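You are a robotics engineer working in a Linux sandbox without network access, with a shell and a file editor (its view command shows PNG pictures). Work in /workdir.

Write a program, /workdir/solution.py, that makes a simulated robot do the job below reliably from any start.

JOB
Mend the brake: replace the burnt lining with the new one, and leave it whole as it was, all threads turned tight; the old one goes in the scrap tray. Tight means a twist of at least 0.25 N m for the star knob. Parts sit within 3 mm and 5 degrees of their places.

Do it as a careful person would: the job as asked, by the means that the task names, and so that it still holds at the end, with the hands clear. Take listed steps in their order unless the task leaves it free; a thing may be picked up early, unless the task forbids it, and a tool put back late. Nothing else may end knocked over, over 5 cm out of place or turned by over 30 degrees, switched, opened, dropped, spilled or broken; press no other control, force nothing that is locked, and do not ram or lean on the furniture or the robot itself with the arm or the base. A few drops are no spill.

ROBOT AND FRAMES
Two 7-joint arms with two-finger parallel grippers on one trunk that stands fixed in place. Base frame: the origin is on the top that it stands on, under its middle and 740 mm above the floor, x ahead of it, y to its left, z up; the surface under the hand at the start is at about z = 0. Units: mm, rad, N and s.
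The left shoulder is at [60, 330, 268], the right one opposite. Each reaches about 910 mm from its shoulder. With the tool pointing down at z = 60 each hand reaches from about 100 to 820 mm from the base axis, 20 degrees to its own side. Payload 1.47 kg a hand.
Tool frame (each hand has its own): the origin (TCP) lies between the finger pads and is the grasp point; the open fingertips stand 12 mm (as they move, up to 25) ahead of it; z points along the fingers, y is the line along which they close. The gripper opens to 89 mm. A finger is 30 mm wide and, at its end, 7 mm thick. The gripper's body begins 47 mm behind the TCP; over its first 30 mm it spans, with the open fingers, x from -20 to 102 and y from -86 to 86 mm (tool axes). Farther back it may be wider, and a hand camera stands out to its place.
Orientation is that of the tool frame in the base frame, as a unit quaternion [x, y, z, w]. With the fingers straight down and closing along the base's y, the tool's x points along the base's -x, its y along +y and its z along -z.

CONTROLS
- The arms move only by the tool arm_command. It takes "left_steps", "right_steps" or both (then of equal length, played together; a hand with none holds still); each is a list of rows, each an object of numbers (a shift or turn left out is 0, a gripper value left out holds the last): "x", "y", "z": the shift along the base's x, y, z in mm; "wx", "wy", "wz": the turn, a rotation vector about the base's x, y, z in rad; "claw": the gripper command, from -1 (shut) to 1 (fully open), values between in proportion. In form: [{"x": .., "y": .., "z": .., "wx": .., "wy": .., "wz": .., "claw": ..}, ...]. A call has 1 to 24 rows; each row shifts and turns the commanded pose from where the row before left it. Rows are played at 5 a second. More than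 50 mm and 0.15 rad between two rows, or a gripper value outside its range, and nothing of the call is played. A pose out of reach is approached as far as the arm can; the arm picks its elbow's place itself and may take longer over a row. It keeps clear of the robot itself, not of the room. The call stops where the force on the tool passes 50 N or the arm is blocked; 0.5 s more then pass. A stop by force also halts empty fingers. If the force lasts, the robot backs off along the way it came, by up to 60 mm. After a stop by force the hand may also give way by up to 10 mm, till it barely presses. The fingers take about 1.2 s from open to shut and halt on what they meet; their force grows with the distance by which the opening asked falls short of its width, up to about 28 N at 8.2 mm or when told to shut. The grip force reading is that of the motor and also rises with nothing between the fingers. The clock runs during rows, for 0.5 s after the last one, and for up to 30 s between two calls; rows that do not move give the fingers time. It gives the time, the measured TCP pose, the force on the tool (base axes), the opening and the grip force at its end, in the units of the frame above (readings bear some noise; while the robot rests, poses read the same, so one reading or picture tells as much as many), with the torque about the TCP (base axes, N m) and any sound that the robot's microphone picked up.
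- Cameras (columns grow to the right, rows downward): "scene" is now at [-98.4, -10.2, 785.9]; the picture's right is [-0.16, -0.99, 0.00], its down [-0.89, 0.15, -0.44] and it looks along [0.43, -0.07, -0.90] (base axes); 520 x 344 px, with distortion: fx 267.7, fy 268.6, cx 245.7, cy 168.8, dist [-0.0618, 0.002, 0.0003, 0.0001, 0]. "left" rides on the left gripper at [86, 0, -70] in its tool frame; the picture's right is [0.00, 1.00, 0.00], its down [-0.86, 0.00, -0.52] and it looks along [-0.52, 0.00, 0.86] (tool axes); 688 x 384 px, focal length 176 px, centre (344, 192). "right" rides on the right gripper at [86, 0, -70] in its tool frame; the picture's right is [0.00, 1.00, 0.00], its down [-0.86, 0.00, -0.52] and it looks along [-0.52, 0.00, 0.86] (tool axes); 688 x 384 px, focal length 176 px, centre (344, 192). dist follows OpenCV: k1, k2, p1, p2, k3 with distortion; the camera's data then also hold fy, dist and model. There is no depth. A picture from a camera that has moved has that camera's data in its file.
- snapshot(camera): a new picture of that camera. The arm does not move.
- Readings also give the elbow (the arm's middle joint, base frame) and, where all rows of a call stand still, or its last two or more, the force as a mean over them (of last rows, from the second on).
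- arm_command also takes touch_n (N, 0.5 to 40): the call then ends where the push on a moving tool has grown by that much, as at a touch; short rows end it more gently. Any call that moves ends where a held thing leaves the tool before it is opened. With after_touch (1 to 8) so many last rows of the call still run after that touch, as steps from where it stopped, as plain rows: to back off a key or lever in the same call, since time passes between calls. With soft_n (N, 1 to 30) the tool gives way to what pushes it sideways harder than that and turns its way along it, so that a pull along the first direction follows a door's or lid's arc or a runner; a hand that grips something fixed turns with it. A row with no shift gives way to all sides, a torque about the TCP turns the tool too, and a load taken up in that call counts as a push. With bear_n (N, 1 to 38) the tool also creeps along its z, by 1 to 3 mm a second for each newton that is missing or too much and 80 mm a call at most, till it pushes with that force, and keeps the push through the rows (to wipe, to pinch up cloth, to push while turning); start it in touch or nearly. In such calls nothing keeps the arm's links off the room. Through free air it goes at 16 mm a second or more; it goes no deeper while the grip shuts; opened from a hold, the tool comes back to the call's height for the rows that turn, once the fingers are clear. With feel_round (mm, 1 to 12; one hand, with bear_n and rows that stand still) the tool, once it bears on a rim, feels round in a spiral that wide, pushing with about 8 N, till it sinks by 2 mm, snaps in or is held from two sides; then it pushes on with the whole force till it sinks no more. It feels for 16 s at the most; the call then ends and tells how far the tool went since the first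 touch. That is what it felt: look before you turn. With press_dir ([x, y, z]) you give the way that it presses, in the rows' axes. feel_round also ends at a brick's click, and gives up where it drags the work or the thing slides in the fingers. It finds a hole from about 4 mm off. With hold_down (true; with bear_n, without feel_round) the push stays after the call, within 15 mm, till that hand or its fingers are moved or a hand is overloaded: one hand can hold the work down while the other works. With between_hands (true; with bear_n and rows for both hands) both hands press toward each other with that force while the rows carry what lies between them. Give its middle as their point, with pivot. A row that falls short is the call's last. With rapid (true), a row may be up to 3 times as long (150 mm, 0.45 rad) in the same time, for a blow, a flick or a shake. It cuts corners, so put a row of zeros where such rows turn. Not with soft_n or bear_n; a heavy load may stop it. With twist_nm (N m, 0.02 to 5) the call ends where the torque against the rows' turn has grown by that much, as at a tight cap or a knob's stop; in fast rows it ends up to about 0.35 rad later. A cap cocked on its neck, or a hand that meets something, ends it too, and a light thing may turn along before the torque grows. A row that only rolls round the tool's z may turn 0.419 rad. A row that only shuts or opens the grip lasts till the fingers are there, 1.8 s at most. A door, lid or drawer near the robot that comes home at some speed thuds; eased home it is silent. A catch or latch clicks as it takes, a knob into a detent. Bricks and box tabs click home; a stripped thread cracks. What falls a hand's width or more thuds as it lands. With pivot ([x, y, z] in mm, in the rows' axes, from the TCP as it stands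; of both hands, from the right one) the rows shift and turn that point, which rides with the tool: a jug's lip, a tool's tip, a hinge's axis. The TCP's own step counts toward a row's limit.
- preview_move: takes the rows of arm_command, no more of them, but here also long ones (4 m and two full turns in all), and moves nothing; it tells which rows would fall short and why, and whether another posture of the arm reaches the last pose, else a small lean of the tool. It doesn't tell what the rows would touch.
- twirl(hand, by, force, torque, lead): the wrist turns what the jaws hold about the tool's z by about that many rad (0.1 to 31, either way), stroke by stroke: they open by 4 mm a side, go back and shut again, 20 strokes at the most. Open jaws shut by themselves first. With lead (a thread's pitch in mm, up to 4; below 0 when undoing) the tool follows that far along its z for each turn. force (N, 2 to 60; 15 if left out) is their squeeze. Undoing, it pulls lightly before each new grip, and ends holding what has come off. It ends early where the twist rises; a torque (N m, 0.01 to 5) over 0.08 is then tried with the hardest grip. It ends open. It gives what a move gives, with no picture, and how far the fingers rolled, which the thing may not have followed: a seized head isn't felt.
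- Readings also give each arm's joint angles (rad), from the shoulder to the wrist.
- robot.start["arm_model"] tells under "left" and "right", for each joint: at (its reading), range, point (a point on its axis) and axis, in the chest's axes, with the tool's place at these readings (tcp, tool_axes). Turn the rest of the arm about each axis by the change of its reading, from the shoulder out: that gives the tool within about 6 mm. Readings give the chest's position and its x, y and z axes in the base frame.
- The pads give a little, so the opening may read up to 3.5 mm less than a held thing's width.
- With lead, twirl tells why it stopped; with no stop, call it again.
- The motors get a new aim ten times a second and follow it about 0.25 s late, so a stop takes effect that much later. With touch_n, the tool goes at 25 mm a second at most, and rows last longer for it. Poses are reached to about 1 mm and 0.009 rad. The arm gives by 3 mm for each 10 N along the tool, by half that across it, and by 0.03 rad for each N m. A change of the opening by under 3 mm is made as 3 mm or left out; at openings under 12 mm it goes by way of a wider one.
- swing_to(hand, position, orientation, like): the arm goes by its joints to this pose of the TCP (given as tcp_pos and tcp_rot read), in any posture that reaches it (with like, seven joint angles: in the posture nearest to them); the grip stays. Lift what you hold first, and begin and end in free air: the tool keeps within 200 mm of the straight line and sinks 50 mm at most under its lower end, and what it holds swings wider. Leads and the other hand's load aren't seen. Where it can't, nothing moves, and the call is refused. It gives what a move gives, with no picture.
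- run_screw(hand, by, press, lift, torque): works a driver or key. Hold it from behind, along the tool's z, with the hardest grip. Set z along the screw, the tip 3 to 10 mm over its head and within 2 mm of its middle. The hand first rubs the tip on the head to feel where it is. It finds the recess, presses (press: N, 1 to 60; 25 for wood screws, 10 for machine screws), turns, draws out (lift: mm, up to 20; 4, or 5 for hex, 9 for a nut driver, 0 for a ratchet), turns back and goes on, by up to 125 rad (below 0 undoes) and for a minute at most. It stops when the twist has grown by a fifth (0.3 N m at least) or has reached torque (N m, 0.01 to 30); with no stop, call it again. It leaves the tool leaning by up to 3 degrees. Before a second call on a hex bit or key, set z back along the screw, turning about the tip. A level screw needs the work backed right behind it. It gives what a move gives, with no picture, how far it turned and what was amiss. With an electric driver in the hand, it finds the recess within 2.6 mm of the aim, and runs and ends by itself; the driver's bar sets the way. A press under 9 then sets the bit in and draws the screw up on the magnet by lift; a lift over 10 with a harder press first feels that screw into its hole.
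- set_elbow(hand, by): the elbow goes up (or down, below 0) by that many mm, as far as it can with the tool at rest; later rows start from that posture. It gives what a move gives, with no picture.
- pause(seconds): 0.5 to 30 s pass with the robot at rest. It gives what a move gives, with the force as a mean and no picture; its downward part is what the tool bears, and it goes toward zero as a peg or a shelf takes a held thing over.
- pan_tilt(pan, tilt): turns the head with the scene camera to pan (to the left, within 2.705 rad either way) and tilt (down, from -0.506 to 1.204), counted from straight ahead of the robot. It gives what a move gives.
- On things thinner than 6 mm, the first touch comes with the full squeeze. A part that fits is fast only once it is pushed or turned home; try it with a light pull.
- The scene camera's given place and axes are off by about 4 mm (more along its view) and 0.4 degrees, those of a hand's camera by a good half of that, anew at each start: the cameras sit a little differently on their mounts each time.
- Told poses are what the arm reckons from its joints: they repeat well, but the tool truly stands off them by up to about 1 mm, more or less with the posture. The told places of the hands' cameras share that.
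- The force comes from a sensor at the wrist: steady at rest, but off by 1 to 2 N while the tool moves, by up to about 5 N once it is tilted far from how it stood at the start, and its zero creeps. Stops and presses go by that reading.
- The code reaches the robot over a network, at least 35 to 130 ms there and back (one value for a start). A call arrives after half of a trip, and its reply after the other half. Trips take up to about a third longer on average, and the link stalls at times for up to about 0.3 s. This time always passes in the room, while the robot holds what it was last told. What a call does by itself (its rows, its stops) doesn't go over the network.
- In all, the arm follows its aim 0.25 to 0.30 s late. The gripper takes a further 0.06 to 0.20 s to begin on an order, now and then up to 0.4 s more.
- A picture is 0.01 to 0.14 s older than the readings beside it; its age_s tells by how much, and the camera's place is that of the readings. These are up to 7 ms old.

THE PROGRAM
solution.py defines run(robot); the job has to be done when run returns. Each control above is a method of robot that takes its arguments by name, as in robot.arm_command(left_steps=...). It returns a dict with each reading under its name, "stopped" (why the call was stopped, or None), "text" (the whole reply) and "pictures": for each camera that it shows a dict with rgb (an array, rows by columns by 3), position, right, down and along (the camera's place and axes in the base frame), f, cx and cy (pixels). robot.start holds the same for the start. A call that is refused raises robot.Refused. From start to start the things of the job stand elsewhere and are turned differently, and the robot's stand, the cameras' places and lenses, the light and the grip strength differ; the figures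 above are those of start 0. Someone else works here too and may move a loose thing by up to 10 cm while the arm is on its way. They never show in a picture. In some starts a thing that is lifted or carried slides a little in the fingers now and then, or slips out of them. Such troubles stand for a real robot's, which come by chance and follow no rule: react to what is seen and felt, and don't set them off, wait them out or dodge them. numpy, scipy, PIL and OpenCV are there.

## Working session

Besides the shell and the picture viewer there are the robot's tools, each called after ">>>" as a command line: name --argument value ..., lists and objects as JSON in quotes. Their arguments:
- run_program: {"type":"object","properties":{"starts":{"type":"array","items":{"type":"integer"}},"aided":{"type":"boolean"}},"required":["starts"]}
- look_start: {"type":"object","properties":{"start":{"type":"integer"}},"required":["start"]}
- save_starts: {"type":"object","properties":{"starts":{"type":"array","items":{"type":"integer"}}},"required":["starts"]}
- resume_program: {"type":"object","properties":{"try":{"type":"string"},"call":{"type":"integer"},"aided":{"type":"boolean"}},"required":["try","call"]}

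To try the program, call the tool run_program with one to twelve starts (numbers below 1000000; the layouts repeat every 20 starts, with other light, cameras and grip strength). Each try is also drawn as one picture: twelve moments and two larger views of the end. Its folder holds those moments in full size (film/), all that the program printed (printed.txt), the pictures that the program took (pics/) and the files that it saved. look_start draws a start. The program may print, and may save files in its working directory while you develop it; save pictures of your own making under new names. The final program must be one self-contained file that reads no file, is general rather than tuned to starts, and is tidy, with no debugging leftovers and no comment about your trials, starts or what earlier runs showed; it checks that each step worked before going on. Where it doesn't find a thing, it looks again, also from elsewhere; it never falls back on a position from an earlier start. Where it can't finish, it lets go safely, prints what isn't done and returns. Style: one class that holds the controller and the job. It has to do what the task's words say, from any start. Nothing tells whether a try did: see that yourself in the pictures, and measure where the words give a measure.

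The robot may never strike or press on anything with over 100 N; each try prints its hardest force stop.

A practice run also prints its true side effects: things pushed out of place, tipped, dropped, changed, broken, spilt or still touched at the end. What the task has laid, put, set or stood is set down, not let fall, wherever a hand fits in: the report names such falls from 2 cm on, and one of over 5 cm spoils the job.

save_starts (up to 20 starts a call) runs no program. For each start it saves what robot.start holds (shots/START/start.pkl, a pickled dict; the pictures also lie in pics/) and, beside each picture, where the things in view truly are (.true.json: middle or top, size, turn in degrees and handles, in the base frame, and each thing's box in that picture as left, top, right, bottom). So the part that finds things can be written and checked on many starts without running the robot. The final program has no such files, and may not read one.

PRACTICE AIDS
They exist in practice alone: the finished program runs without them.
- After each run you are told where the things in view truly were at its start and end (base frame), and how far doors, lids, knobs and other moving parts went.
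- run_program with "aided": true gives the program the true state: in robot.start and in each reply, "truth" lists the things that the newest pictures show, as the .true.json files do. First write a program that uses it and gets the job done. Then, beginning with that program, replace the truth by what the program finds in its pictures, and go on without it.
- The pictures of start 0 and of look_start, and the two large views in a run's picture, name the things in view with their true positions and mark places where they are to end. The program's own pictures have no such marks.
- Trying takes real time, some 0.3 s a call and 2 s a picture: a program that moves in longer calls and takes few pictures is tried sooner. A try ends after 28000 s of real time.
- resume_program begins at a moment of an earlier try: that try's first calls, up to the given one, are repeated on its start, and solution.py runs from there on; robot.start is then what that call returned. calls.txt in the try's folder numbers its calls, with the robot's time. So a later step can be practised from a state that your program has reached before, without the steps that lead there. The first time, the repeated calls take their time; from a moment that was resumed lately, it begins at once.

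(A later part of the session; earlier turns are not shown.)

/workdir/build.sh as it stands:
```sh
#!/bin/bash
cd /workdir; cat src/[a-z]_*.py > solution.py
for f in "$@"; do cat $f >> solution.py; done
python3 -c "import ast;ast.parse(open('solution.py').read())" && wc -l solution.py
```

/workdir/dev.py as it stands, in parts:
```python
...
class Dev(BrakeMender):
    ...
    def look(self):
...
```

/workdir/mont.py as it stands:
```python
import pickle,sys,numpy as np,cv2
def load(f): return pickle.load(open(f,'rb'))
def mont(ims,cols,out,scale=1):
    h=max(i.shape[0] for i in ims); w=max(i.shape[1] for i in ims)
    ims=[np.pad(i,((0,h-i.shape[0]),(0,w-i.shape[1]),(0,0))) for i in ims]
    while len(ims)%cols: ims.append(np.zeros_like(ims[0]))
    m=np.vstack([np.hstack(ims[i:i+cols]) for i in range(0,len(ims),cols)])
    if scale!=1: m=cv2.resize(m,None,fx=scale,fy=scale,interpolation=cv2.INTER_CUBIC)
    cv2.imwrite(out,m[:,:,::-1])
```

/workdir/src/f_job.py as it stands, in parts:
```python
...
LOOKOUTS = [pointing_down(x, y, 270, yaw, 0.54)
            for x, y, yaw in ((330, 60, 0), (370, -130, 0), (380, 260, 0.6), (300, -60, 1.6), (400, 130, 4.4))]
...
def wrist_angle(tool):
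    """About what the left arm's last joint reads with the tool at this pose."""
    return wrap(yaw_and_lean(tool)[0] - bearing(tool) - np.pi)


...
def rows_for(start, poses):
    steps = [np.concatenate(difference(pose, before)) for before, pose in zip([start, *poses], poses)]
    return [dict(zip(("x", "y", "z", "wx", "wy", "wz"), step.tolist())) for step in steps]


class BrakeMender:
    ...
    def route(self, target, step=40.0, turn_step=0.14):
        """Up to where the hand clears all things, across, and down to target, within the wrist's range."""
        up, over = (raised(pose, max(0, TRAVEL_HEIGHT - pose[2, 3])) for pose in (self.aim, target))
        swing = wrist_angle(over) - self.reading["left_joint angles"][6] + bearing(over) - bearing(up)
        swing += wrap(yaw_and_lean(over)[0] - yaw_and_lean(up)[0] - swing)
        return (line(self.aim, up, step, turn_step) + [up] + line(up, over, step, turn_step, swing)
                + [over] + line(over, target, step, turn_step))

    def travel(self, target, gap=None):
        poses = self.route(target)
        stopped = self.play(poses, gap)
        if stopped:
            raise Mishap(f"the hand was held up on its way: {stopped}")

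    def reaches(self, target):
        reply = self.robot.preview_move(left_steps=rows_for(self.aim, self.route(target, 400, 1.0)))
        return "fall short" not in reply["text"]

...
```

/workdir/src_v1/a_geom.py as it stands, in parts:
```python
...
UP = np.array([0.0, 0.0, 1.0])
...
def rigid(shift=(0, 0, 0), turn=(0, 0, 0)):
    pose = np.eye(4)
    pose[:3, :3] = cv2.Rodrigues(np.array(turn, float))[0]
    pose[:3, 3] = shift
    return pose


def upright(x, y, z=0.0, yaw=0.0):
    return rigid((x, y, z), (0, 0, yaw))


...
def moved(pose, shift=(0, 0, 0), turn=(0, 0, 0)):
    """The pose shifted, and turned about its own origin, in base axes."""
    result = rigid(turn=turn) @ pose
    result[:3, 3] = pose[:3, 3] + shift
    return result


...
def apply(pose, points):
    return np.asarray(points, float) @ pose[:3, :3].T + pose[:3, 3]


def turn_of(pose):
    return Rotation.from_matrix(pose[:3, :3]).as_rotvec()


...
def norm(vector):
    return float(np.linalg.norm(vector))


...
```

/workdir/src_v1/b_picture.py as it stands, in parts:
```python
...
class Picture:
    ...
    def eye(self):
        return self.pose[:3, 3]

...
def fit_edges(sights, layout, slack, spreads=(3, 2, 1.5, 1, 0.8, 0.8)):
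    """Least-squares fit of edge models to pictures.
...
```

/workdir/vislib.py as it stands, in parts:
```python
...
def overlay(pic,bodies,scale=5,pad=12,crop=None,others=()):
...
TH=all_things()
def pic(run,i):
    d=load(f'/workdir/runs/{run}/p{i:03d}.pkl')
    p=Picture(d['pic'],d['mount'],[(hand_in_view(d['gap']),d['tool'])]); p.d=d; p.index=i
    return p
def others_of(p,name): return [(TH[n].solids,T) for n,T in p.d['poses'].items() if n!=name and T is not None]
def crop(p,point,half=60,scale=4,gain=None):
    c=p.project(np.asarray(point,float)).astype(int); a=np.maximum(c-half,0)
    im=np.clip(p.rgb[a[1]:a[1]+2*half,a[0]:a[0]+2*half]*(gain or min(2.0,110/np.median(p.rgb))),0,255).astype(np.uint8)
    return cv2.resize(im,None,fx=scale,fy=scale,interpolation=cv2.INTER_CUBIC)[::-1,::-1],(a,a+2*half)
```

```bash
cd /workdir; grep -v "choose\|stopped in row" runs/015_start4/printed.txt | cut -c1-170 | sed 's/ at \[/ [/' | head -130
```

```text
   9.4 SEARCH brake
   9.4   sighting brake [1, 2] q=0.54 [310.35  49.25  -0.03] yaw -0.1 tilt 0.0
   9.4   sighting brake [1, 2] q=0.31 [526.84 -11.65   0.01] yaw -7.7 tilt 0.0
   9.4   sighting brake [1, 2] q=0.35 [564.7   84.46   0.  ] yaw 79.1 tilt 0.0
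   9.4   sighting brake [1, 2] q=0.28 [ 535.82 -122.18    0.01] yaw -112.3 tilt 0.0
  39.0   calibrate brake [3, 4, 5, 6, 7] q=0.74 [310.04  49.29  -0.05] yaw -0.0 tilt 0.0
  39.0 SEARCH scrap tray
  39.0   sighting scrap tray [1, 2] q=0.62 [ 267.87 -125.96    0.02] yaw 58.9 tilt 0.0 | err [-0.1  2.   0. ] -0.1 tilt 0
  52.0   confirm scrap tray [8, 9] q=0.77 [ 268.06 -128.71   -0.09] yaw 58.9 tilt 0.0 | err [ 0.1 -0.7 -0.1] -0.1 tilt 0
  52.0 SEARCH new lining
  52.0   sighting new lining [1, 2] q=0.90 [218.97 125.33  -0.01] yaw 39.9 tilt 0.0 | err [-1.2 -1.3 -0. ] -0.1 tilt 0
  52.0   sighting new lining [1, 2] q=0.23 [143.61 356.97  -0.  ] yaw -109.3 tilt 0.0 | err [-76.6 230.4  -0. ] -149.3 tilt 0
  52.0   sighting new lining [1, 2] q=0.18 [196.28 461.56  -0.  ] yaw -93.7 tilt 0.0 | err [-23.9 335.   -0. ] -133.7 tilt 0
  52.0   sighting new lining [1, 2] q=0.27 [359.78 387.78   0.  ] yaw -84.6 tilt 0.0 | err [139.6 261.2   0. ] -124.6 tilt 0
  62.2   confirm new lining [10, 11] q=0.86 [220.84 125.58  -0.06] yaw 40.2 tilt 0.0 | err [ 0.6 -1.  -0.1] 0.2 tilt 0
  62.2 TAKE star knob
  70.4   confirm star knob [12] q=0.72 [309.69  49.22 106.93] yaw -0.0 tilt 0.0 | err [-0.3 -0.8 -0.1] -0.0 tilt 0
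  76.6   shut star knob [] q=0.00 [309.69  49.22 106.93] yaw -0.0 tilt 0.0 | err [-0.3 -0.8 -0.1] -0.0 tilt 0 F [-0.7, 2.7, 1.0] T [-0.03, -0.01, -0.01]
  87.5   shut star knob [] q=0.00 [310.06  50.12 108.03] yaw -102.8 tilt 0.1 | err [0.1 0.1 0. ] 5.2 tilt 0 F [-1.0, 3.1, 1.3] T [-0.02, -0.03, 0.0]
  99.0   shut star knob [] q=0.00 [310.2   50.38 108.92] yaw 154.5 tilt 0.4 | err [ 0.2  0.4 -0.1] 5.5 tilt 0 F [-1.0, 3.3, 1.3] T [-0.06, -0.05, -0.01]
 110.0   shut star knob [] q=0.00 [310.26  50.04 110.12] yaw 52.0 tilt 0.5 | err [0.3 0.  0.1] 5.0 tilt 0 F [-1.0, 2.9, 1.1] T [-0.03, -0.07, 0.03]
 121.5   shut star knob [] q=0.00 [309.99  49.98 111.12] yaw -50.4 tilt 0.4 | err [-0.  -0.   0.1] 4.6 tilt 0 F [-1.1, 3.1, 1.2] T [-0.02, -0.03, -0.02]
 133.2   shut star knob [] q=0.00 [310.14  50.17 112.32] yaw -153.0 tilt 0.3 | err [0.1 0.2 0.3] 5.0 tilt 0 F [-0.6, 2.9, 0.9] T [0.16, -0.05, 0.0]
 144.6   shut star knob [] q=0.00 [310.07  50.1  113.32] yaw 104.8 tilt 0.6 | err [0.1 0.1 0.3] 4.8 tilt 0 F [0.6, -3.1, 0.0] T [0.03, -0.01, 0.02]
 155.6   shut star knob [] q=0.00 [309.94  50.22 113.92] yaw 2.0 tilt 0.8 | err [-0.1  0.2 -0.1] 5.0 tilt 0 F [0.5, -2.8, -0.1] T [0.01, -0.02, 0.03]
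 161.1 PARK star knob
 163.8   gauge star knob [13] q=0.18 [334.59 183.48  45.14] yaw -104.6 tilt 0.3 | err [ 0.6  0.5 -0.9] 0.4 tilt 1
 163.8   slid? star knob [13] q=0.46 [334.26 181.61  44.35] yaw -105.4 tilt 0.7 | err [ 0.3 -1.4 -1.6] -0.4 tilt 1
 168.1   down star knob [] q=0.00 [333.99 182.25  -1.04] yaw -100.9 tilt 0.3 | err [-0.  -1.7 -1.5] 0.1 tilt 1 F [-0.3, -0.3, 0.3] T [0.0, -0.03, -0.01]
 170.3   confirm star knob [14] q=0.65 [334.14 183.57  -0.02] yaw -100.6 tilt 0.0 | err [ 0.1 -0.4 -0. ] 0.4 tilt 0
 170.3 TAKE spring plate
 176.0   confirm spring plate [15] q=0.80 [310.15  49.81  74.96] yaw -1.0 tilt 0.0 | err [ 0.2 -0.2 -0. ] -0.0 tilt 0
 182.0   shut spring plate [] q=0.00 [310.15  49.81  74.96] yaw -1.0 tilt 0.0 | err [ 1.2 -0.2 -0. ] -0.0 tilt 0 F [0.0, 0.1, 0.5] T [-0.02, -0.02, 0.0]
 184.7 PARK spring plate
 187.4   gauge spring plate [16] q=0.57 [193.71  27.41  44.95] yaw 0.1 tilt 0.0 | err [ 0.7 -0.6 -0. ] -0.0 tilt 0
 187.4   slid? spring plate [16] q=0.71 [193.45  27.6   44.14] yaw -1.0 tilt 0.3 | err [ 0.4 -0.4 -0.9] -0.0 tilt 0
 191.7   down spring plate [] q=0.00 [193.65  27.66  -0.66] yaw -1.0 tilt 0.1 | err [ 0.7 -0.3 -0.7] -0.0 tilt 0 F [0.0, -0.3, -1.4] T [0.03, 0.0, 0.0]
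 193.8   confirm spring plate [17] q=0.85 [194.01  27.24   0.01] yaw -1.4 tilt 0.0 | err [ 0.  -0.8  0. ] 0.0 tilt 0
 193.8 TAKE upper lining
 197.4   confirm upper lining [18] q=0.75 [310.06  48.98  64.44] yaw 0.1 tilt 0.0 | err [ 0.6 -1.   0.4] 0.1 tilt 0
 203.6   shut upper lining [] q=0.00 [310.06  48.98  64.44] yaw 0.1 tilt 0.0 | err [0.6 0.2 0.4] -0.9 tilt 0 F [0.0, -0.4, 0.4] T [0.05, -0.02, 0.02]
 206.8 PARK upper lining
 213.2   gauge upper lining [19] q=0.39 [438.51 127.45  45.74] yaw -155.2 tilt 0.1 | err [-0.1  1.   0.2] 1.8 tilt 0
 213.2   slid? upper lining [19] q=0.55 [442.06 128.55  41.12] yaw -156.0 tilt 1.0 | err [ 3.5  2.1 -4.4] 1.0 tilt 0
 218.0   down upper lining [] q=0.00 [438.19 127.4   -4.35] yaw -157.5 tilt 0.2 | err [ 3.5  1.1 -4.8] 0.5 tilt 1 F [0.2, -0.3, 0.1] T [0.04, 0.02, 0.01]
 220.2   confirm upper lining [20] q=0.72 [434.43 125.49  -0.04] yaw -157.7 tilt 0.0 | err [-0.2 -0.8 -0. ] 0.3 tilt 0
 220.2 TAKE brake disc
 227.3   confirm brake disc [21] q=0.83 [310.39  49.31  50.92] yaw -0.7 tilt 0.0 | err [ 0.4 -0.7 -0.1] -0.7 tilt 0
 233.3   shut brake disc [] q=0.00 [310.39  49.31  50.92] yaw -0.7 tilt 0.0 | err [ 0.4 -0.7 -0.1] -0.7 tilt 0 F [-0.1, 2.7, 1.5] T [-0.02, -0.02, -0.01]
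 236.9 PARK brake disc
 243.5   gauge brake disc [22] q=0.40 [406.99 -64.98  44.82] yaw -156.8 tilt 0.2 | err [-1.   0.  -0.2] 0.2 tilt 0
 243.5   slid? brake disc [22] q=0.62 [408.63 -64.64  42.9 ] yaw -156.2 tilt 0.1 | err [ 0.6  0.4 -2.1] 0.8 tilt 0
 248.1   down brake disc [] q=0.00 [407.31 -64.79  -1.58] yaw -158.3 tilt 0.2 | err [ 0.3  0.2 -2.1] 0.7 tilt 0 F [-0.1, -0.3, -1.4] T [0.01, -0.01, 0.01]
 250.2   confirm brake disc [23] q=0.72 [405.57 -65.91  -0.02] yaw -159.2 tilt 0.0 | err [-1.4 -0.9 -0. ] -0.2 tilt 0
 250.2 TAKE burnt lining
 257.5   confirm burnt lining [24] q=0.49 [310.22  49.61  39.95] yaw -7.1 tilt 0.0 | err [ 0.7 -0.4 -0.1] -7.1 tilt 0
Trying again: the burnt lining is not where it was.
 257.5   confirm burnt lining [25] q=0.44 [310.17  49.73  39.94] yaw -7.1 tilt 0.0 | err [ 0.7 -0.3 -0.1] -7.1 tilt 0
 265.2   confirm burnt lining [26, 27] q=0.63 [310.11  49.23  39.92] yaw -0.3 tilt 0.0 | err [ 0.6 -0.8 -0.1] -0.3 tilt 0
 265.2 TAKE burnt lining
 271.4   confirm burnt lining [28] q=0.48 [310.22  49.67  39.94] yaw -0.9 tilt 0.0 | err [ 0.7 -0.3 -0.1] -0.9 tilt 0
Trying again: the burnt lining is not where it was.
 271.4   confirm burnt lining [29] q=0.47 [310.33  49.53  39.94] yaw -1.0 tilt 0.0 | err [ 0.8 -0.5 -0.1] -1.0 tilt 0
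 279.0   confirm burnt lining [30, 31] q=0.68 [310.    48.76  39.91] yaw 0.3 tilt 0.0 | err [ 0.5 -1.2 -0.1] 0.3 tilt 0
 279.0 TAKE burnt lining
 286.2   confirm burnt lining [32] q=0.56 [310.48  49.67  39.94] yaw -0.1 tilt 0.0 | err [ 1.  -0.3 -0.1] -0.1 tilt 0
 292.1   shut burnt lining [] q=0.00 [310.48  49.67  39.94] yaw -0.1 tilt 0.0 | err [-0.  -0.3 -0.1] -0.1 tilt 0 F [-0.2, -0.2, -0.1] T [0.02, -0.05, 0.05]
 296.3 SCRAP burnt lining
 301.6   confirm scrap tray [33] q=0.65 [ 267.57 -128.44   -0.12] yaw 58.6 tilt 0.0 | err [-0.4 -0.4 -0.1] -0.4 tilt 0
 301.6   gauge burnt lining [34] q=0.48 [ 269.27 -116.53   68.53] yaw -98.8 tilt 0.2 | err [ 0.5 -0.9  0.5] 0.2 tilt 0
 301.6   slid? burnt lining [34] q=0.80 [ 269.2  -116.42   66.  ] yaw -98.9 tilt 2.5 | err [ 0.4 -0.8 -2. ] 0.1 tilt 0
 306.4   down burnt lining [] q=0.00 [ 269.3  -117.16    1.8 ] yaw -98.5 tilt 0.2 | err [-0.3 -0.6 -2.7] -0.5 tilt 0 F [-0.3, -0.2, 0.1] T [0.04, -0.05, 0.03]
 308.6   confirm burnt lining [35] q=0.84 [ 270.15 -117.46    3.91] yaw -98.4 tilt 0.0 | err [ 0.5 -0.8 -0.1] -0.4 tilt 0
 308.6 TAKE new lining
 314.5   confirm new lining [36] q=0.71 [220.43 125.42  -0.08] yaw 40.6 tilt 0.0 | err [ 0.2 -1.2 -0.1] 0.6 tilt 0
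 320.5   shut new lining [] q=0.00 [220.43 125.42  -0.08] yaw 40.6 tilt 0.0 | err [-0.8 -0.2 -0.1] 0.6 tilt 0 F [-0.4, -0.2, 0.3] T [0.04, -0.04, 0.02]
 321.9 THREAD_ON new lining
 325.1   gauge new lining [37] q=0.70 [310.12  48.82 130.92] yaw -1.4 tilt 0.2 | err [-0.4 -0.4 -1.1] -0.4 tilt 0
 325.1   slid? new lining [37] q=0.75 [309.03  49.3  129.57] yaw -0.4 tilt 1.2 | err [-1.5  0.1 -2.4] 0.6 tilt 0
 325.1   base brake [37] q=0.72 [309.8   49.26  -0.05] yaw -0.0 tilt 0.0
 327.8   aligned new lining [] q=0.00 [310.91  48.42 123.32] yaw 0.2 tilt 0.3 | err [ 0.4 -0.6 -0.2] 0.2 tilt 0 F [-0.3, -0.3, -0.6] T [0.01, -0.05, 0.01]
 330.8   gauge new lining [38] q=0.58 [310.84  48.77  74.82] yaw -0.3 tilt 0.4 | err [ 0.3 -0.  -0.2] -1.3 tilt 0
 330.8   slid? new lining [38] q=0.71 [309.21  49.46  72.58] yaw 1.5 tilt 1.1 | err [-1.3  0.7 -2.4] 0.5 tilt 0
 330.8   base brake [38] q=0.72 [309.78  49.49  -0.05] yaw -0.0 tilt 0.0
 333.4   aligned new lining [] q=0.00 [310.39  49.47  75.46] yaw 0.2 tilt 0.1 | err [-1.1  0.3 -2.5] 1.2 tilt 1 F [-0.1, -0.5, -0.7] T [0.03, -0.03, 0.01]
 335.4   down new lining [] q=0.00 [309.99  49.67  66.46] yaw 0.1 tilt 0.1 | err [-1.5 -0.5 -2.5] 1.1 tilt 1 F [-0.8, 0.2, 0.4] T [0.02, -0.02, 0.01]
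 336.6   gauge new lining [39] q=0.73 [310.27  49.47  75.26] yaw 0.2 tilt 0.1 | err [-1.2  0.3 -2.7] 1.2 tilt 1
 336.6   slid? new lining [39] q=0.71 [310.16  49.59  74.93] yaw 0.3 tilt 0.2 | err [-1.3  0.4 -3.1] 1.3 tilt 1
 336.6   base brake [39] q=0.70 [309.67  49.4   -0.05] yaw -0.0 tilt 0.0
 339.6   aligned new lining [] q=0.00 [310.1   49.55  74.76] yaw -0.1 tilt 0.3 | err [-1.4  0.3 -2.7] 0.9 tilt 2 F [-0.1, -0.3, -0.4] T [0.01, -0.03, 0.02]
 341.4   down new lining [] q=0.00 [310.1   49.25  66.46] yaw -0.1 tilt 0.3 | err [-1.4  0.  -2.5] 0.9 tilt 1 F [-0.5, -0.3, 0.1] T [0.05, -0.02, 0.02]
 342.6   gauge new lining [40] q=0.68 [310.04  49.41  75.96] yaw -0.3 tilt 0.3 | err [-1.5  0.2 -3. ] 0.7 tilt 1
 342.6   slid? new lining [40] q=0.71 [310.22  49.29  76.11] yaw -0.3 tilt 0.4 | err [-1.3  0.1 -2.9] 0.7 tilt 1
 342.6   base brake [40] q=0.72 [309.74  49.36  -0.05] yaw -0.0 tilt 0.0
 344.4   aligned new lining [] q=0.00 [310.89  49.54  75.46] yaw 0.3 tilt 0.2 | err [-1.6 -0.7 -3. ] 1.3 tilt 1 F [-0.2, -0.1, -0.5] T [-0.01, -0.05, 0.01]
 346.4   down new lining [] q=0.00 [311.09  49.72  66.76] yaw -0.3 tilt 0.3 | err [-1.4 -0.5 -2.7] 0.7 tilt 1 F [-0.8, 0.2, 0.4] T [0.03, -0.01, 0.01]
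 347.5   gauge new lining [41] q=0.67 [311.    50.03  75.76] yaw 0.2 tilt 0.3 | err [-1.5 -0.2 -2.7] 1.2 tilt 1
 347.5   slid? new lining [41] q=0.69 [310.92  50.15  75.93] yaw 0.2 tilt 0.6 | err [-1.6 -0.1 -2.6] 1.2 tilt 1
 347.5   base brake [41] q=0.75 [309.63  49.46  -0.05] yaw -0.0 tilt 0.0
 349.4   aligned new lining [] q=0.00 [308.52  49.28  75.76] yaw 0.3 tilt 0.2 | err [-2.   0.1 -2.7] 1.3 tilt 1 F [0.0, -0.5, -0.6] T [0.02, -0.03, 0.01]
 351.4   down new lining [] q=0.00 [308.46  48.62  66.26] yaw 0.2 tilt 0.3 | err [-2.   0.4 -2.7] 1.2 tilt 2 F [-0.6, -0.3, 0.5] T [0.03, -0.07, 0.02]
 352.6   gauge new lining [42] q=0.72 [308.52  48.87  76.06] yaw -0.0 tilt 0.3 | err [-1.  -0.3 -2.9] 1.0 tilt 2
 352.6   slid? new lining [42] q=0.74 [308.78  48.73  76.2 ] yaw -0.2 tilt 0.8 | err [-0.7 -0.5 -2.8] 0.8 tilt 2
 352.6   base brake [42] q=0.70 [309.81  49.43  -0.05] yaw -0.0 tilt 0.0
 355.5   aligned new lining [] q=0.00 [309.91  51.02  75.36] yaw -0.0 tilt 0.2 | err [-1.6 -0.2 -2.6] 1.0 tilt 2 F [0.0, -0.3, -0.3] T [0.02, 0.0, 0.01]
 357.5   down new lining [] q=0.00 [309.81  50.32  65.86] yaw -0.0 tilt 0.2 | err [-1.7  0.1 -3.1] 1.0 tilt 2 F [-0.4, -0.3, 0.4] T [0.0, 0.01, 0.01]
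 358.7   gauge new lining [43] q=0.69 [309.91  51.11  75.55] yaw -0.0 tilt 0.2 | err [-1.6 -0.1 -2.9] 1.0 tilt 2
 358.7   slid? new lining [43] q=0.72 [310.    51.08  75.58] yaw -0.2 tilt 0.5 | err [-1.5 -0.1 -2.9] 0.8 tilt 2
 358.7   base brake [43] q=0.71 [309.61  49.37  -0.05] yaw -0.0 tilt 0.0
 359.8   aligned new lining [] q=0.00 [309.58  47.81  75.86] yaw 0.1 tilt 0.3 | err [-1.9  0.6 -3.1] 1.1 tilt 1 F [0.0, -0.2, -0.7] T [0.0, -0.02, 0.0]
 361.8   down new lining [] q=0.00 [309.18  48.02  66.46] yaw -0.0 tilt 0.3 | err [-1.3 -0.2 -2.5] 1.0 tilt 1 F [-0.7, 0.1, 0.4] T [0.05, -0.01, 0.01]
Trying again: the new lining does not go down to its seat.
 362.9 PARK new lining
Traceback (most recent call last):
  File "solution.py", line 1147, in bring
    deliver(part)
    ~~~~~~~^^^^^^
  File "solution.py", line 1230, in method
    return getattr(BrakeMender, name)(self, *a, **k)
           ~~~~~~~~~~~~~~~~~~~~~~~~~~^^^^^^^^^^^^^^^
  File "solution.py", line 1062, in thread_on
    raise Mishap(f"the {part.name} does not go down to its seat")
<run_path>.Mishap: the new lining does not go down to its seat

During handling of the above exception, another exception occurred:

Traceback (most recent call last):
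  File "solution.py", line 1238, in run
    d.mend()
    ~~~~~~^^
```

```bash
cd /workdir; cat > tmp/w5.py <<'E'
from vislib import *
import sys
def bundle(R,ids,extra,held_ids=()):
    ps=[pic(R,i) for i in ids]
    B=ps[-1].d['poses']['brake']; 
    if B is None: B=pic(R,12).d['poses']['brake']
    f0=ps[0].focal.copy(); c0=ps[0].centre.copy()
    sights=[];rel=[]
    for p in ps:
        poses=p.d['poses'] if p.d['poses']['brake'] is not None else pic(R,12).d['poses']
        names=[n for n,T in poses.items() if T is not None and n!=p.d['held'] and norm(T[:2,3]-B[:2,3])<8]
        for n in names:
            if n=='star knob': continue
            at=np.eye(4) if n=='brake' else upright(0,0,TH[n].seat)
            sights.append((p,TH[n].solids,[(TH[m].solids,poses[m]) for m in poses if m!=n and poses[m] is not None])); rel.append(at)
    m0=pic(R,12).d['mount']
    def layout(v):
        mount=m0@rigid(v[:3],v[3:6]); base=moved(B,v[6:9],v[9]*UP)
        for p in ps:
            p.focal=f0*(1+v[10]); p.centre=c0+v[11:13]; p.dist=np.array([v[13],0,0,0,0])
        return [(s[0].told@mount,base@at) for s,at in zip(sights,rel)]
    sl=[3,3,3,.006,.006,.006,3,3,.3,.05]+extra
    v,q=fit_edges(sights,layout,sl,(2,1.5,1,0.8,0.8,0.8))
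    M=m0@rigid(v[:3],v[3:6])
    print(R,ids,'q %.3f'%q,'mount',M[:3,3],np.degrees(turn_of(M)),'base',B[:3,3]+v[6:9],'f%% %.2f'%(100*v[10]),'c',v[11:13],'k1 %.4f'%v[13], 'f',f0)
T=1e-7
for R,a,b in (('015_start4',[3,4,5,6,7],[1,12,15,18,21,24,26,27]),('014_start1',[2,3,4,5,6],[1,16,18,20,22,24,13,14])):
    bundle(R,a,[T,T,T,T]); bundle(R,a,[.02,T,T,T]); bundle(R,a+b,[T,T,T,T]); bundle(R,a+b,[.02,T,T,T]); bundle(R,a+b,[.02,2,2,.01])
E
python3 tmp/w5.py
```

```text
015_start4 [3, 4, 5, 6, 7] q 0.765 mount [ 0.47 -1.79 -3.58] [-0.04  0.11  0.06] base [310.03  49.32  -0.05] f% -0.00 c [-0. -0.] k1 0.0000 f [175.8 175.8]
015_start4 [3, 4, 5, 6, 7] q 0.763 mount [ 0.51 -1.8  -3.07] [-0.04  0.11  0.05] base [310.03  49.31  -0.04] f% -0.23 c [-0. -0.] k1 0.0000 f [175.8 175.8]
015_start4 [3, 4, 5, 6, 7, 1, 12, 15, 18, 21, 24, 26, 27] q 0.743 mount [ 0.74 -2.74 -4.99] [-0.38  0.07 -0.  ] base [309.93  49.25  -0.03] f% -0.00 c [-0. -0.] k1 0.0000 f [175.8 175.8]
015_start4 [3, 4, 5, 6, 7, 1, 12, 15, 18, 21, 24, 26, 27] q 0.744 mount [ 0.68 -2.76 -3.52] [-0.38  0.09 -0.04] base [309.94  49.23  -0.01] f% -0.68 c [-0. -0.] k1 0.0000 f [175.8 175.8]
015_start4 [3, 4, 5, 6, 7, 1, 12, 15, 18, 21, 24, 26, 27] q 0.742 mount [ 0.68 -2.88 -3.48] [-0.26  0.04 -0.04] base [309.96  49.23  -0.03] f% -0.69 c [-0.15 -0.5 ] k1 0.0029 f [175.8 175.8]
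014_start1 [2, 3, 4, 5, 6] q 0.773 mount [-2.02 -1.21  2.53] [-0.02  0.04  0.07] base [309.68  49.87   0.03] f% 0.00 c [0. 0.] k1 0.0000 f [175.8 175.8]
014_start1 [2, 3, 4, 5, 6] q 0.773 mount [-2.   -1.19  2.4 ] [-0.01  0.04  0.07] base [309.68  49.88   0.03] f% 0.08 c [0. 0.] k1 0.0000 f [175.8 175.8]
014_start1 [2, 3, 4, 5, 6, 1, 16, 18, 20, 22, 24, 13, 14] q 0.766 mount [-1.02 -2.02  1.42] [-0.35 -0.22  0.27] base [309.72  49.8    0.29] f% -0.00 c [ 0. -0.] k1 -0.0000 f [175.8 175.8]
014_start1 [2, 3, 4, 5, 6, 1, 16, 18, 20, 22, 24, 13, 14] q 0.764 mount [-1.   -2.03  1.86] [-0.36 -0.22  0.27] base [309.72  49.79   0.29] f% -0.22 c [-0. -0.] k1 -0.0000 f [175.8 175.8]
014_start1 [2, 3, 4, 5, 6, 1, 16, 18, 20, 22, 24, 13, 14] q 0.761 mount [-1.01 -2.29  2.13] [-0.04 -0.19  0.25] base [309.77  49.79   0.2 ] f% -0.23 c [ 0.07 -1.18] k1 0.0016 f [175.8 175.8]
```

```bash
cd /workdir; cat > tmp/w6.py <<'E'
from vislib import *
R='015_start4'
ims=[]
for i,n in ((24,'burnt lining'),(19,'upper lining'),(38,'new lining'),(13,'star knob'),(16,'spring plate'),(12,'star knob')):
    p=pic(R,i); th=TH[n]
    T=p.d['poses'][n]
    im,c=crop(p,apply(T,[0,0,th.height/2]),55,4)
    ims.append(overlay(p,[(th.solids,T)],4,crop=c,others=others_of(p,n)))
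c=cv2.imread(f'runs/{R}/clutter.png'); 
mont(ims,3,'tmp/a.png')
mont([c,pic(R,1).rgb.astype(np.uint8)[::-1,::-1],pic(R,2).rgb.astype(np.uint8)[::-1,::-1]],2,'tmp/b.png')
for i in (1,2): print(pic(R,i).d['tool'][:3,3])
E
python3 tmp/w6.py; head -20 runs/015_start4/calls.txt; grep choose runs/015_start4/printed.txt
```

```text
[329.8  59.7 268.9]
[379.6 259.8 269.5]
1 3.8 s arm_command
2 3.8 s preview_move
3 6.4 s arm_command
4 6.5 s snapshot
5 6.5 s preview_move
6 6.6 s preview_move
7 9.4 s arm_command
8 9.4 s snapshot
9 22.6 s preview_move
10 25.8 s arm_command
11 25.9 s snapshot
12 25.9 s preview_move
13 29.1 s arm_command
14 29.1 s snapshot
15 29.2 s preview_move
16 32.4 s arm_command
17 32.5 s snapshot
18 32.5 s preview_move
19 35.7 s arm_command
20 35.7 s snapshot
  62.2   choose star knob [310.04  49.29 139.75] yaw 3 lean 0 wrist -2.24 elbow [-179.9, 158.9, 309.0]
 161.1   choose star knob [334.19 180.97  33.26] yaw -102 lean 1 wrist 1.86 elbow [-106.9, 119.0, 395.0]
 170.3   choose spring plate [310.02  49.3  100.19] yaw 120 lean 0 wrist -0.20 elbow [-71.9, 104.1, 410.1]
 184.7   choose spring plate [194.01  28.15  25.94] yaw 120 lean 0 wrist 0.11 elbow [-58.0, 220.1, 518.0]
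 193.8   choose upper lining [310.02  49.3   88.45] yaw 180 lean 0 wrist 0.84 elbow [-171.0, 219.1, 419.1]
 206.8   choose upper lining [437.64 127.96  24.46] yaw 23 lean 0 wrist -2.25 elbow [-107.1, 130.9, 413.1]
 220.2   choose brake disc [310.02  49.3   75.82] yaw 180 lean 0 wrist 0.84 elbow [104.9, 229.0, 543.8]
 236.9   choose brake disc [407.46 -64.05  25.58] yaw 22 lean 0 wrist -1.90 elbow [78.9, 355.0, 564.0]
 250.2   choose burnt lining [306.14  50.34  68.9 ] yaw 165 lean 30 wrist 0.59 elbow [128.8, 181.9, 516.9]
 265.2   choose burnt lining [306.22  50.3   68.88] yaw 165 lean 30 wrist 0.58 elbow [89.2, 383.8, 559.0]
 279.0   choose burnt lining [306.12  47.7   68.86] yaw -165 lean 30 wrist 1.12 elbow [78.0, 381.2, 561.0]
 296.3   choose burnt lining [ 269.36 -113.73   33.18] yaw 97 lean 30 wrist -0.32 elbow [43.9, 353.9, 564.0]
 308.6   choose new lining [220.84 125.59  24.44] yaw -170 lean 0 wrist 1.08 elbow [73.0, 225.1, 546.2]
 321.9   choose new lining [309.95  49.45 148.33] yaw 150 lean 0 wrist 0.32 elbow [35.0, 352.1, 563.8]
    tool = self.choose([(0.2 * abs(turn), self.hold_at(upright(*place, heading + turn)))
  File "solution.py", line 1222, in choose
    tool = super().choose(options, part)
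  File "solution.py", line 771, in choose
```

View /workdir/tmp/a.png

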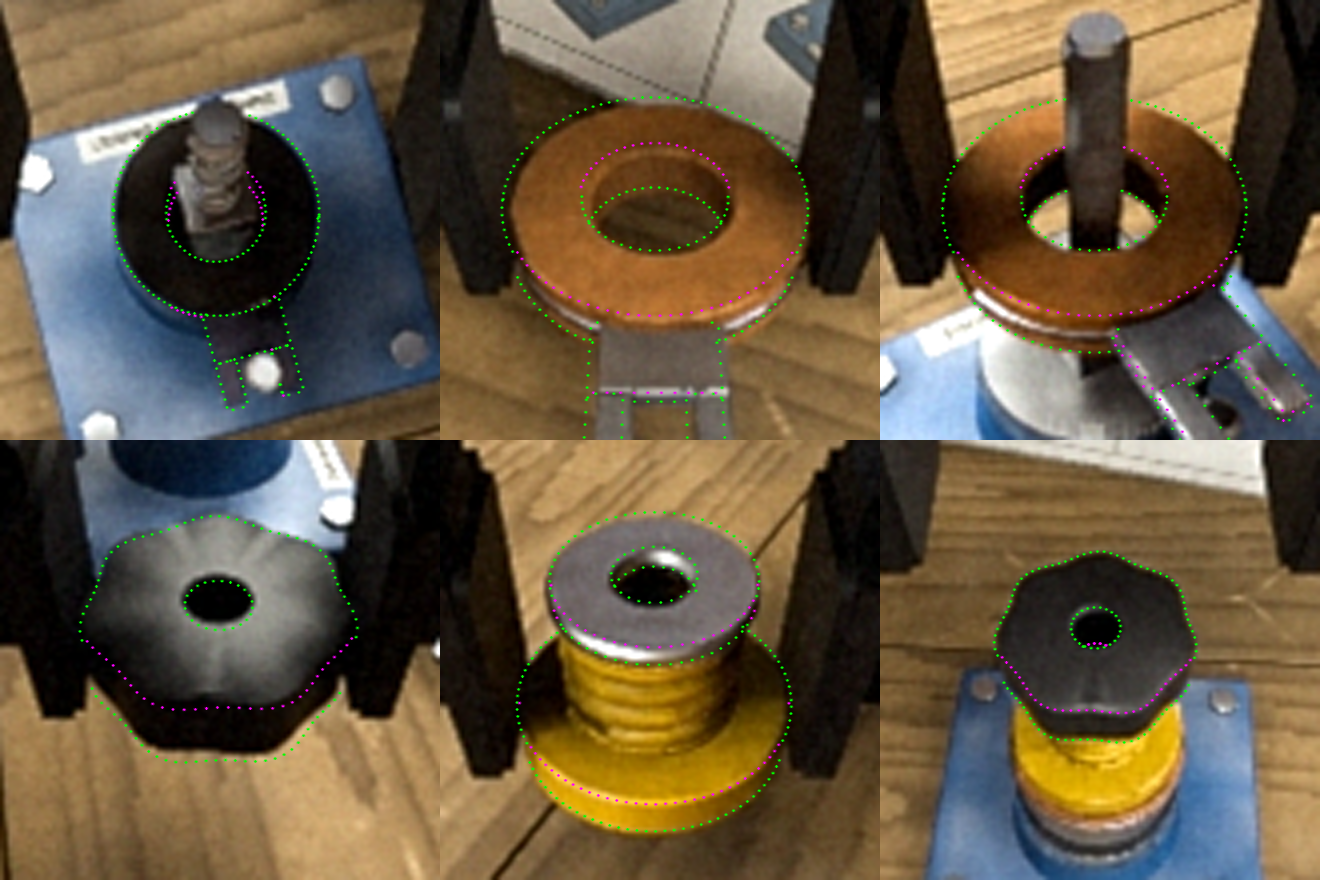

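View /workdir/tmp/b.png

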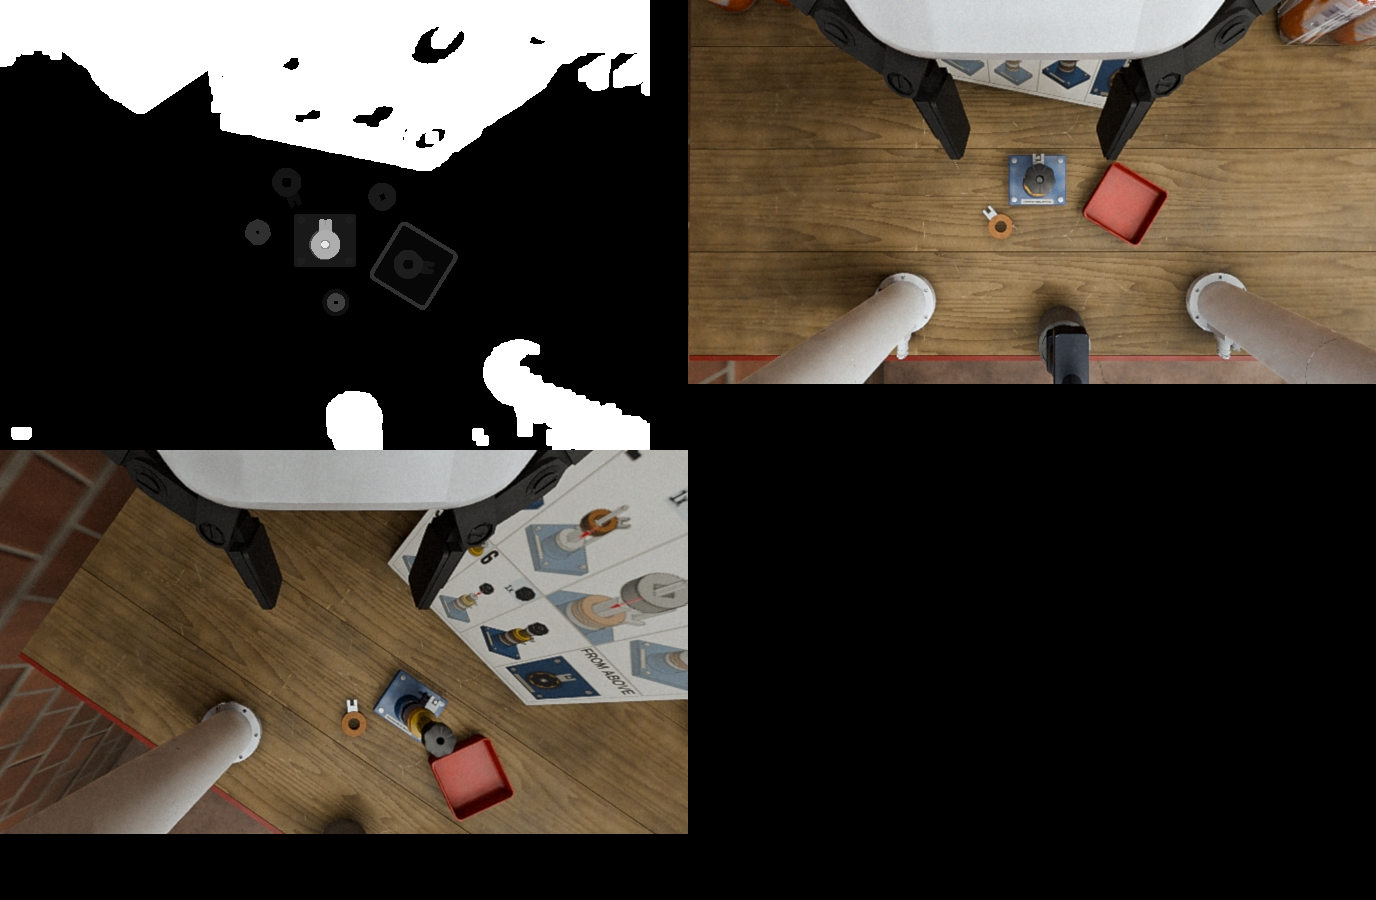

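```bash
cd /workdir; cat > tmp/x1.py <<'E'

def run(robot):
    d = Dev(robot)
    print(d.reading['left_joint angles'], d.reading['left_elbow'])
    r = robot.preview_move(left_steps=rows_for(d.aim, d.route(LOOKOUTS[1], 400, 1.0))); print(r['text'])
    r = robot.preview_move(left_steps=rows_for(d.aim, d.route(LOOKOUTS[1]))); print(r['text'])
    d.reading = robot.set_elbow(hand='left', by=150); print(d.reading['text'][:300], d.reading['left_joint angles'], d.reading['left_elbow'], d.reading['clock'])
    r = robot.preview_move(left_steps=rows_for(d.aim, d.route(LOOKOUTS[1], 400, 1.0))); print(r['text'])
    for l in LOOKOUTS + LOOKOUTS[:2]:
        print(d.reaches(l))
        try: d.travel(l)
        except Mishap as m: print(m)
        print(d.reading['left_joint angles'], d.reading['left_elbow'], wrist_angle(d.tool))
    p = d.look()
E
./build.sh dev.py tmp/x1.py
```

```text
1256 solution.py
```

>>> resume_program --try "015_start4" --call 4

```text
start 4: the program ran to its end; ended at 38 s after 21 calls; force stops 0; side effects: none; picture: runs/016_start4/film.png
truly, at the start (base frame, mm): lining middle [229.0, 134.0, 6.0], turned -50.0 degrees; brake disc middle [310.0, 50.0, 58.0], turned -90.0 degrees; lining middle [322.0, 50.0, 69.0], turned -90.0 degrees; spring plate middle [310.0, 50.0, 91.0], turned -90.0 degrees; star knob middle [310.0, 50.0, 119.0], turned -90.0 degrees; burnt lining middle [322.0, 50.0, 46.0], turned -90.0 degrees; scrap top [268.0, -128.0, 4.0], turned -121.0 degrees; brake leaflet middle [593.0, 32.0, 133.0], turned -101.0 degrees; scrap tray middle [268.0, -128.0, 13.0], turned -121.0 degrees
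truly, at the end (base frame, mm): lining middle [229.0, 134.0, 6.0], turned -50.0 degrees; brake disc middle [310.0, 50.0, 58.0], turned -90.0 degrees; lining middle [322.0, 50.0, 69.0], turned -90.0 degrees; spring plate middle [310.0, 50.0, 91.0], turned -90.0 degrees; star knob middle [310.0, 50.0, 119.0], turned -90.0 degrees; burnt lining middle [322.0, 50.0, 46.0], turned -90.0 degrees; scrap top [268.0, -128.0, 4.0], turned -121.0 degrees; scrap tray middle [268.0, -128.0, 13.0], turned -121.0 degrees; brake leaflet middle [593.0, 32.0, 133.0], turned -101.0 degrees
[2.41, -0.192, -1.726, 1.89, 0.159, 1.641, -2.445] [142.0, 333.8, 554.0]
left hand would fall short: row 3, 4, 5 (row 3: joint 1 at its end (1 is at the shoulder); short by 49.0 mm and 0.0 rad; another posture of the arm reaches the last pose)
left hand would fall short: row 6, 7 (row 6: joint 1 at its end (1 is at the shoulder); short by 10.0 mm and 0.0 rad; another posture of the arm reaches the last pose)
clock: 7.5
left_tcp_pos: [330.1, 59.7, 269.1]
left_tcp_rot: [0.001, 0.963, 0.0, -0.268]
left_wrist_force: [-0.1, 0.0, 0.2]
left_wrist_torque: [-0.01, -0.03, 0.0]
left_finger_gap: 88.8
left_grasp_force: 0.1
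left_joint angles: [2.409, -0.19, -1.726, 1.89, 0.159, 1.639, -2.445]
left_elbow: [142.0, 333. [2.409, -0.19, -1.726, 1.89, 0.159, 1.639, -2.445] [142.0, 333.8, 554.0] 7.5
left hand would fall short: row 3, 4, 5 (row 3: joint 1 at its end (1 is at the shoulder); short by 49.0 mm and 0.0 rad; another posture of the arm reaches the last pose)
True
[2.405, -0.188, -1.723, 1.888, 0.161, 1.642, -2.447] [140.9, 334.0, 554.0] -2.357715468332341
False
  11.2     stop: the arm fell short [360.2 -82.8 270.6] F [0.3, -0.2, 0.3] T [0.01, 0.02, -0.01]
the hand was held up on its way: the arm fell short
[3.061, -1.004, -1.62, 1.351, -0.482, 1.782, -1.778] [312.0, 297.1, 422.9] -2.1933397584318057
True
[1.721, -1.126, -1.183, 2.068, -0.459, 1.761, -1.702] [146.1, 576.0, 411.9] -2.331018566393993
True
[1.85, -0.559, -0.869, 2.459, -0.234, 0.597, -0.421] [133.2, 440.1, 534.8] -0.5250240805521575
True
[1.189, -0.113, -0.36, 2.072, -0.506, 1.484, 2.217] [83.0, 322.0, 565.1] 1.7866505302464528
True
[1.042, 0.04, -0.464, 1.881, 0.304, 1.684, -2.602] [109.9, 291.0, 558.9] -2.3626842933867183
True
[1.016, 0.648, -0.374, 1.07, 0.571, 1.876, -2.416] [190.0, 157.0, 472.1] -2.1642907445102084
```

```bash
cd /workdir; cat > tmp/w7.py <<'E'
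from vislib import *
for s in range(20):
    d=load(f'shots/{s}/start.pkl'); print(s,d['left_tcp_pos'],d['left_joint angles'],d['right_tcp_pos'],np.round(d['right_joint angles'],1))
m=d['arm_model']['left']
print(m if not isinstance(m,dict) else {k:v for k,v in m.items()})
p=pic('015_start4',24); im,_=crop(p,[285,50,13],40,8); q=pic('015_start4',1); im2,_=crop(pic('014_start1',43),[275,50,13],40,8)
mont([im,im2],2,'tmp/a.png')
E
python3 tmp/w7.py
```

```text
0 [307.4, 242.8, 383.5] [1.121, -0.824, -0.431, 2.175, -0.316, 1.733, -2.377] [316.9, -49.8, 371.5] [ 0.7 -0.3  0.1  2.   0.   1.5 -2.3]
1 [342.0, 190.7, 343.9] [1.094, -0.637, -0.443, 2.208, -0.257, 1.522, -2.4] [382.1, -84.5, 336.9] [ 0.8 -0.3 -0.1  2.  -0.   1.4 -2.5]
2 [404.7, 421.7, 379.6] [-0.935, -0.468, 0.497, 1.988, 0.216, 1.571, 2.66] [319.3, 26.6, 386.4] [ 0.9 -0.1  0.1  1.7  0.   1.5 -2.2]
3 [426.9, 463.1, 367.6] [-1.133, -0.374, 0.625, 1.932, 0.215, 1.52, 2.588] [390.2, -33.0, 314.2] [ 0.6 -0.1  0.1  1.9  0.   1.3 -2.4]
4 [397.0, 237.4, 345.3] [1.456, -0.745, -0.792, 2.093, -0.508, 1.616, -2.353] [381.7, -87.1, 378.5] [ 0.8 -0.2 -0.2  1.9 -0.   1.5 -2.5]
5 [343.3, 310.3, 367.9] [0.965, -0.813, -0.529, 2.182, -0.377, 1.689, -2.604] [390.5, -23.8, 407.4] [ 0.7 -0.1  0.1  1.6  0.   1.6 -2.4]
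6 [357.3, 160.7, 404.7] [1.129, -0.482, -0.429, 1.937, -0.195, 1.646, -2.412] [358.2, -158.5, 392.0] [ 1.1 -0.5 -0.4  2.  -0.2  1.6 -2.4]
7 [328.6, 213.4, 406.8] [1.168, -0.682, -0.45, 2.035, -0.283, 1.731, -2.379] [388.2, -51.3, 311.6] [ 0.6 -0.2  0.1  2.   0.   1.3 -2.4]
8 [342.9, 189.3, 358.4] [1.094, -0.62, -0.435, 2.157, -0.246, 1.559, -2.405] [382.7, -82.5, 349.3] [ 0.8 -0.2 -0.1  1.9 -0.   1.4 -2.5]
9 [400.6, 385.4, 316.1] [-0.588, -0.489, 0.335, 2.22, 0.157, 1.389, 2.824] [503.7, -40.2, 356.2] [ 0.2  0.2  0.5  1.4 -0.1  1.5 -2.5]
10 [339.0, 195.8, 364.0] [1.164, -0.661, -0.473, 2.15, -0.286, 1.595, -2.37] [374.8, -113.7, 399.1] [ 1.  -0.3 -0.3  1.9 -0.1  1.6 -2.5]
11 [400.7, 230.6, 320.7] [1.442, -0.724, -0.819, 2.152, -0.508, 1.538, -2.358] [379.5, -95.9, 360.7] [ 0.8 -0.3 -0.2  1.9 -0.   1.5 -2.5]
12 [385.3, 256.2, 393.9] [1.206, -0.639, -0.635, 1.983, -0.363, 1.689, -2.517] [380.8, -91.6, 369.6] [ 0.8 -0.3 -0.1  1.9 -0.   1.5 -2.5]
13 [384.8, 257.5, 323.2] [1.417, -0.846, -0.784, 2.197, -0.562, 1.611, -2.334] [380.5, -92.1, 343.8] [ 0.8 -0.3 -0.1  2.  -0.   1.4 -2.5]
14 [383.2, 259.7, 349.9] [1.351, -0.784, -0.731, 2.126, -0.492, 1.646, -2.396] [376.0, -109.4, 369.1] [ 0.9 -0.3 -0.3  1.9 -0.1  1.5 -2.5]
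15 [347.3, 183.1, 386.9] [1.112, -0.574, -0.431, 2.047, -0.229, 1.623, -2.407] [366.5, -137.4, 325.2] [ 1.  -0.4 -0.4  2.1 -0.2  1.4 -2.4]
16 [387.3, 254.2, 413.5] [1.508, -0.75, -0.744, 1.887, -0.494, 1.826, -2.353] [373.8, -116.5, 341.9] [ 1.  -0.4 -0.3  2.  -0.1  1.4 -2.4]
17 [393.3, 242.2, 324.3] [1.431, -0.778, -0.801, 2.166, -0.529, 1.576, -2.349] [370.5, -126.3, 319.0] [ 1.  -0.4 -0.3  2.1 -0.1  1.4 -2.4]
18 [366.1, 401.7, 317.6] [-0.6, -0.592, 0.278, 2.295, 0.154, 1.421, 2.747] [463.2, 7.8, 354.3] [ 0.5  0.2  0.2  1.5 -0.   1.5 -2.4]
19 [403.9, 373.9, 330.8] [0.991, -0.724, -0.775, 2.145, -0.482, 1.564, -2.779] [462.9, -2.8, 342.9] [ 0.5  0.1  0.2  1.5 -0.   1.5 -2.4]
{'at': [0.99152, -0.72361, -0.7758, 2.14449, -0.48136, 1.56329, -2.77839], 'range': [[-3.05433, 3.05433], [-2.02458, 2.05949], [-3.05433, 3.05433], [-0.05236, 3.15905], [-3.05433, 3.05433], [-1.65806, 3.10669], [-3.05433, 3.05433]], 'point': [[60.0, 330.0, 0.0], [60.0, 330.0, 0.0], [-46.2, 492.4, 219.6], [-0.1, 489.0, 244.4], [333.5, 400.8, 309.7], [333.5, 400.8, 309.7], [404.3, 373.8, 212.6]], 'axis': [[0.0, 0.0, -1.0], [0.8368, 0.5474, 0.0], [0.3625, -0.5541, -0.7494], [0.3102, 0.83, -0.4637], [-0.9349, 0.3548, 0.0098], [0.3548, 0.9349, -0.0008], [0.0024, -0.0001, 1.0]], 'slides': [False, False, False, False, False, False, False], 'tcp': [404.0, 373.9, 62.8], 'tool_axes': [[-1.0, -0.0005, 0.0024], [-0.0005, 1.0, 0.0001], [-0.0024, 0.0001, -1.0]]}
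```

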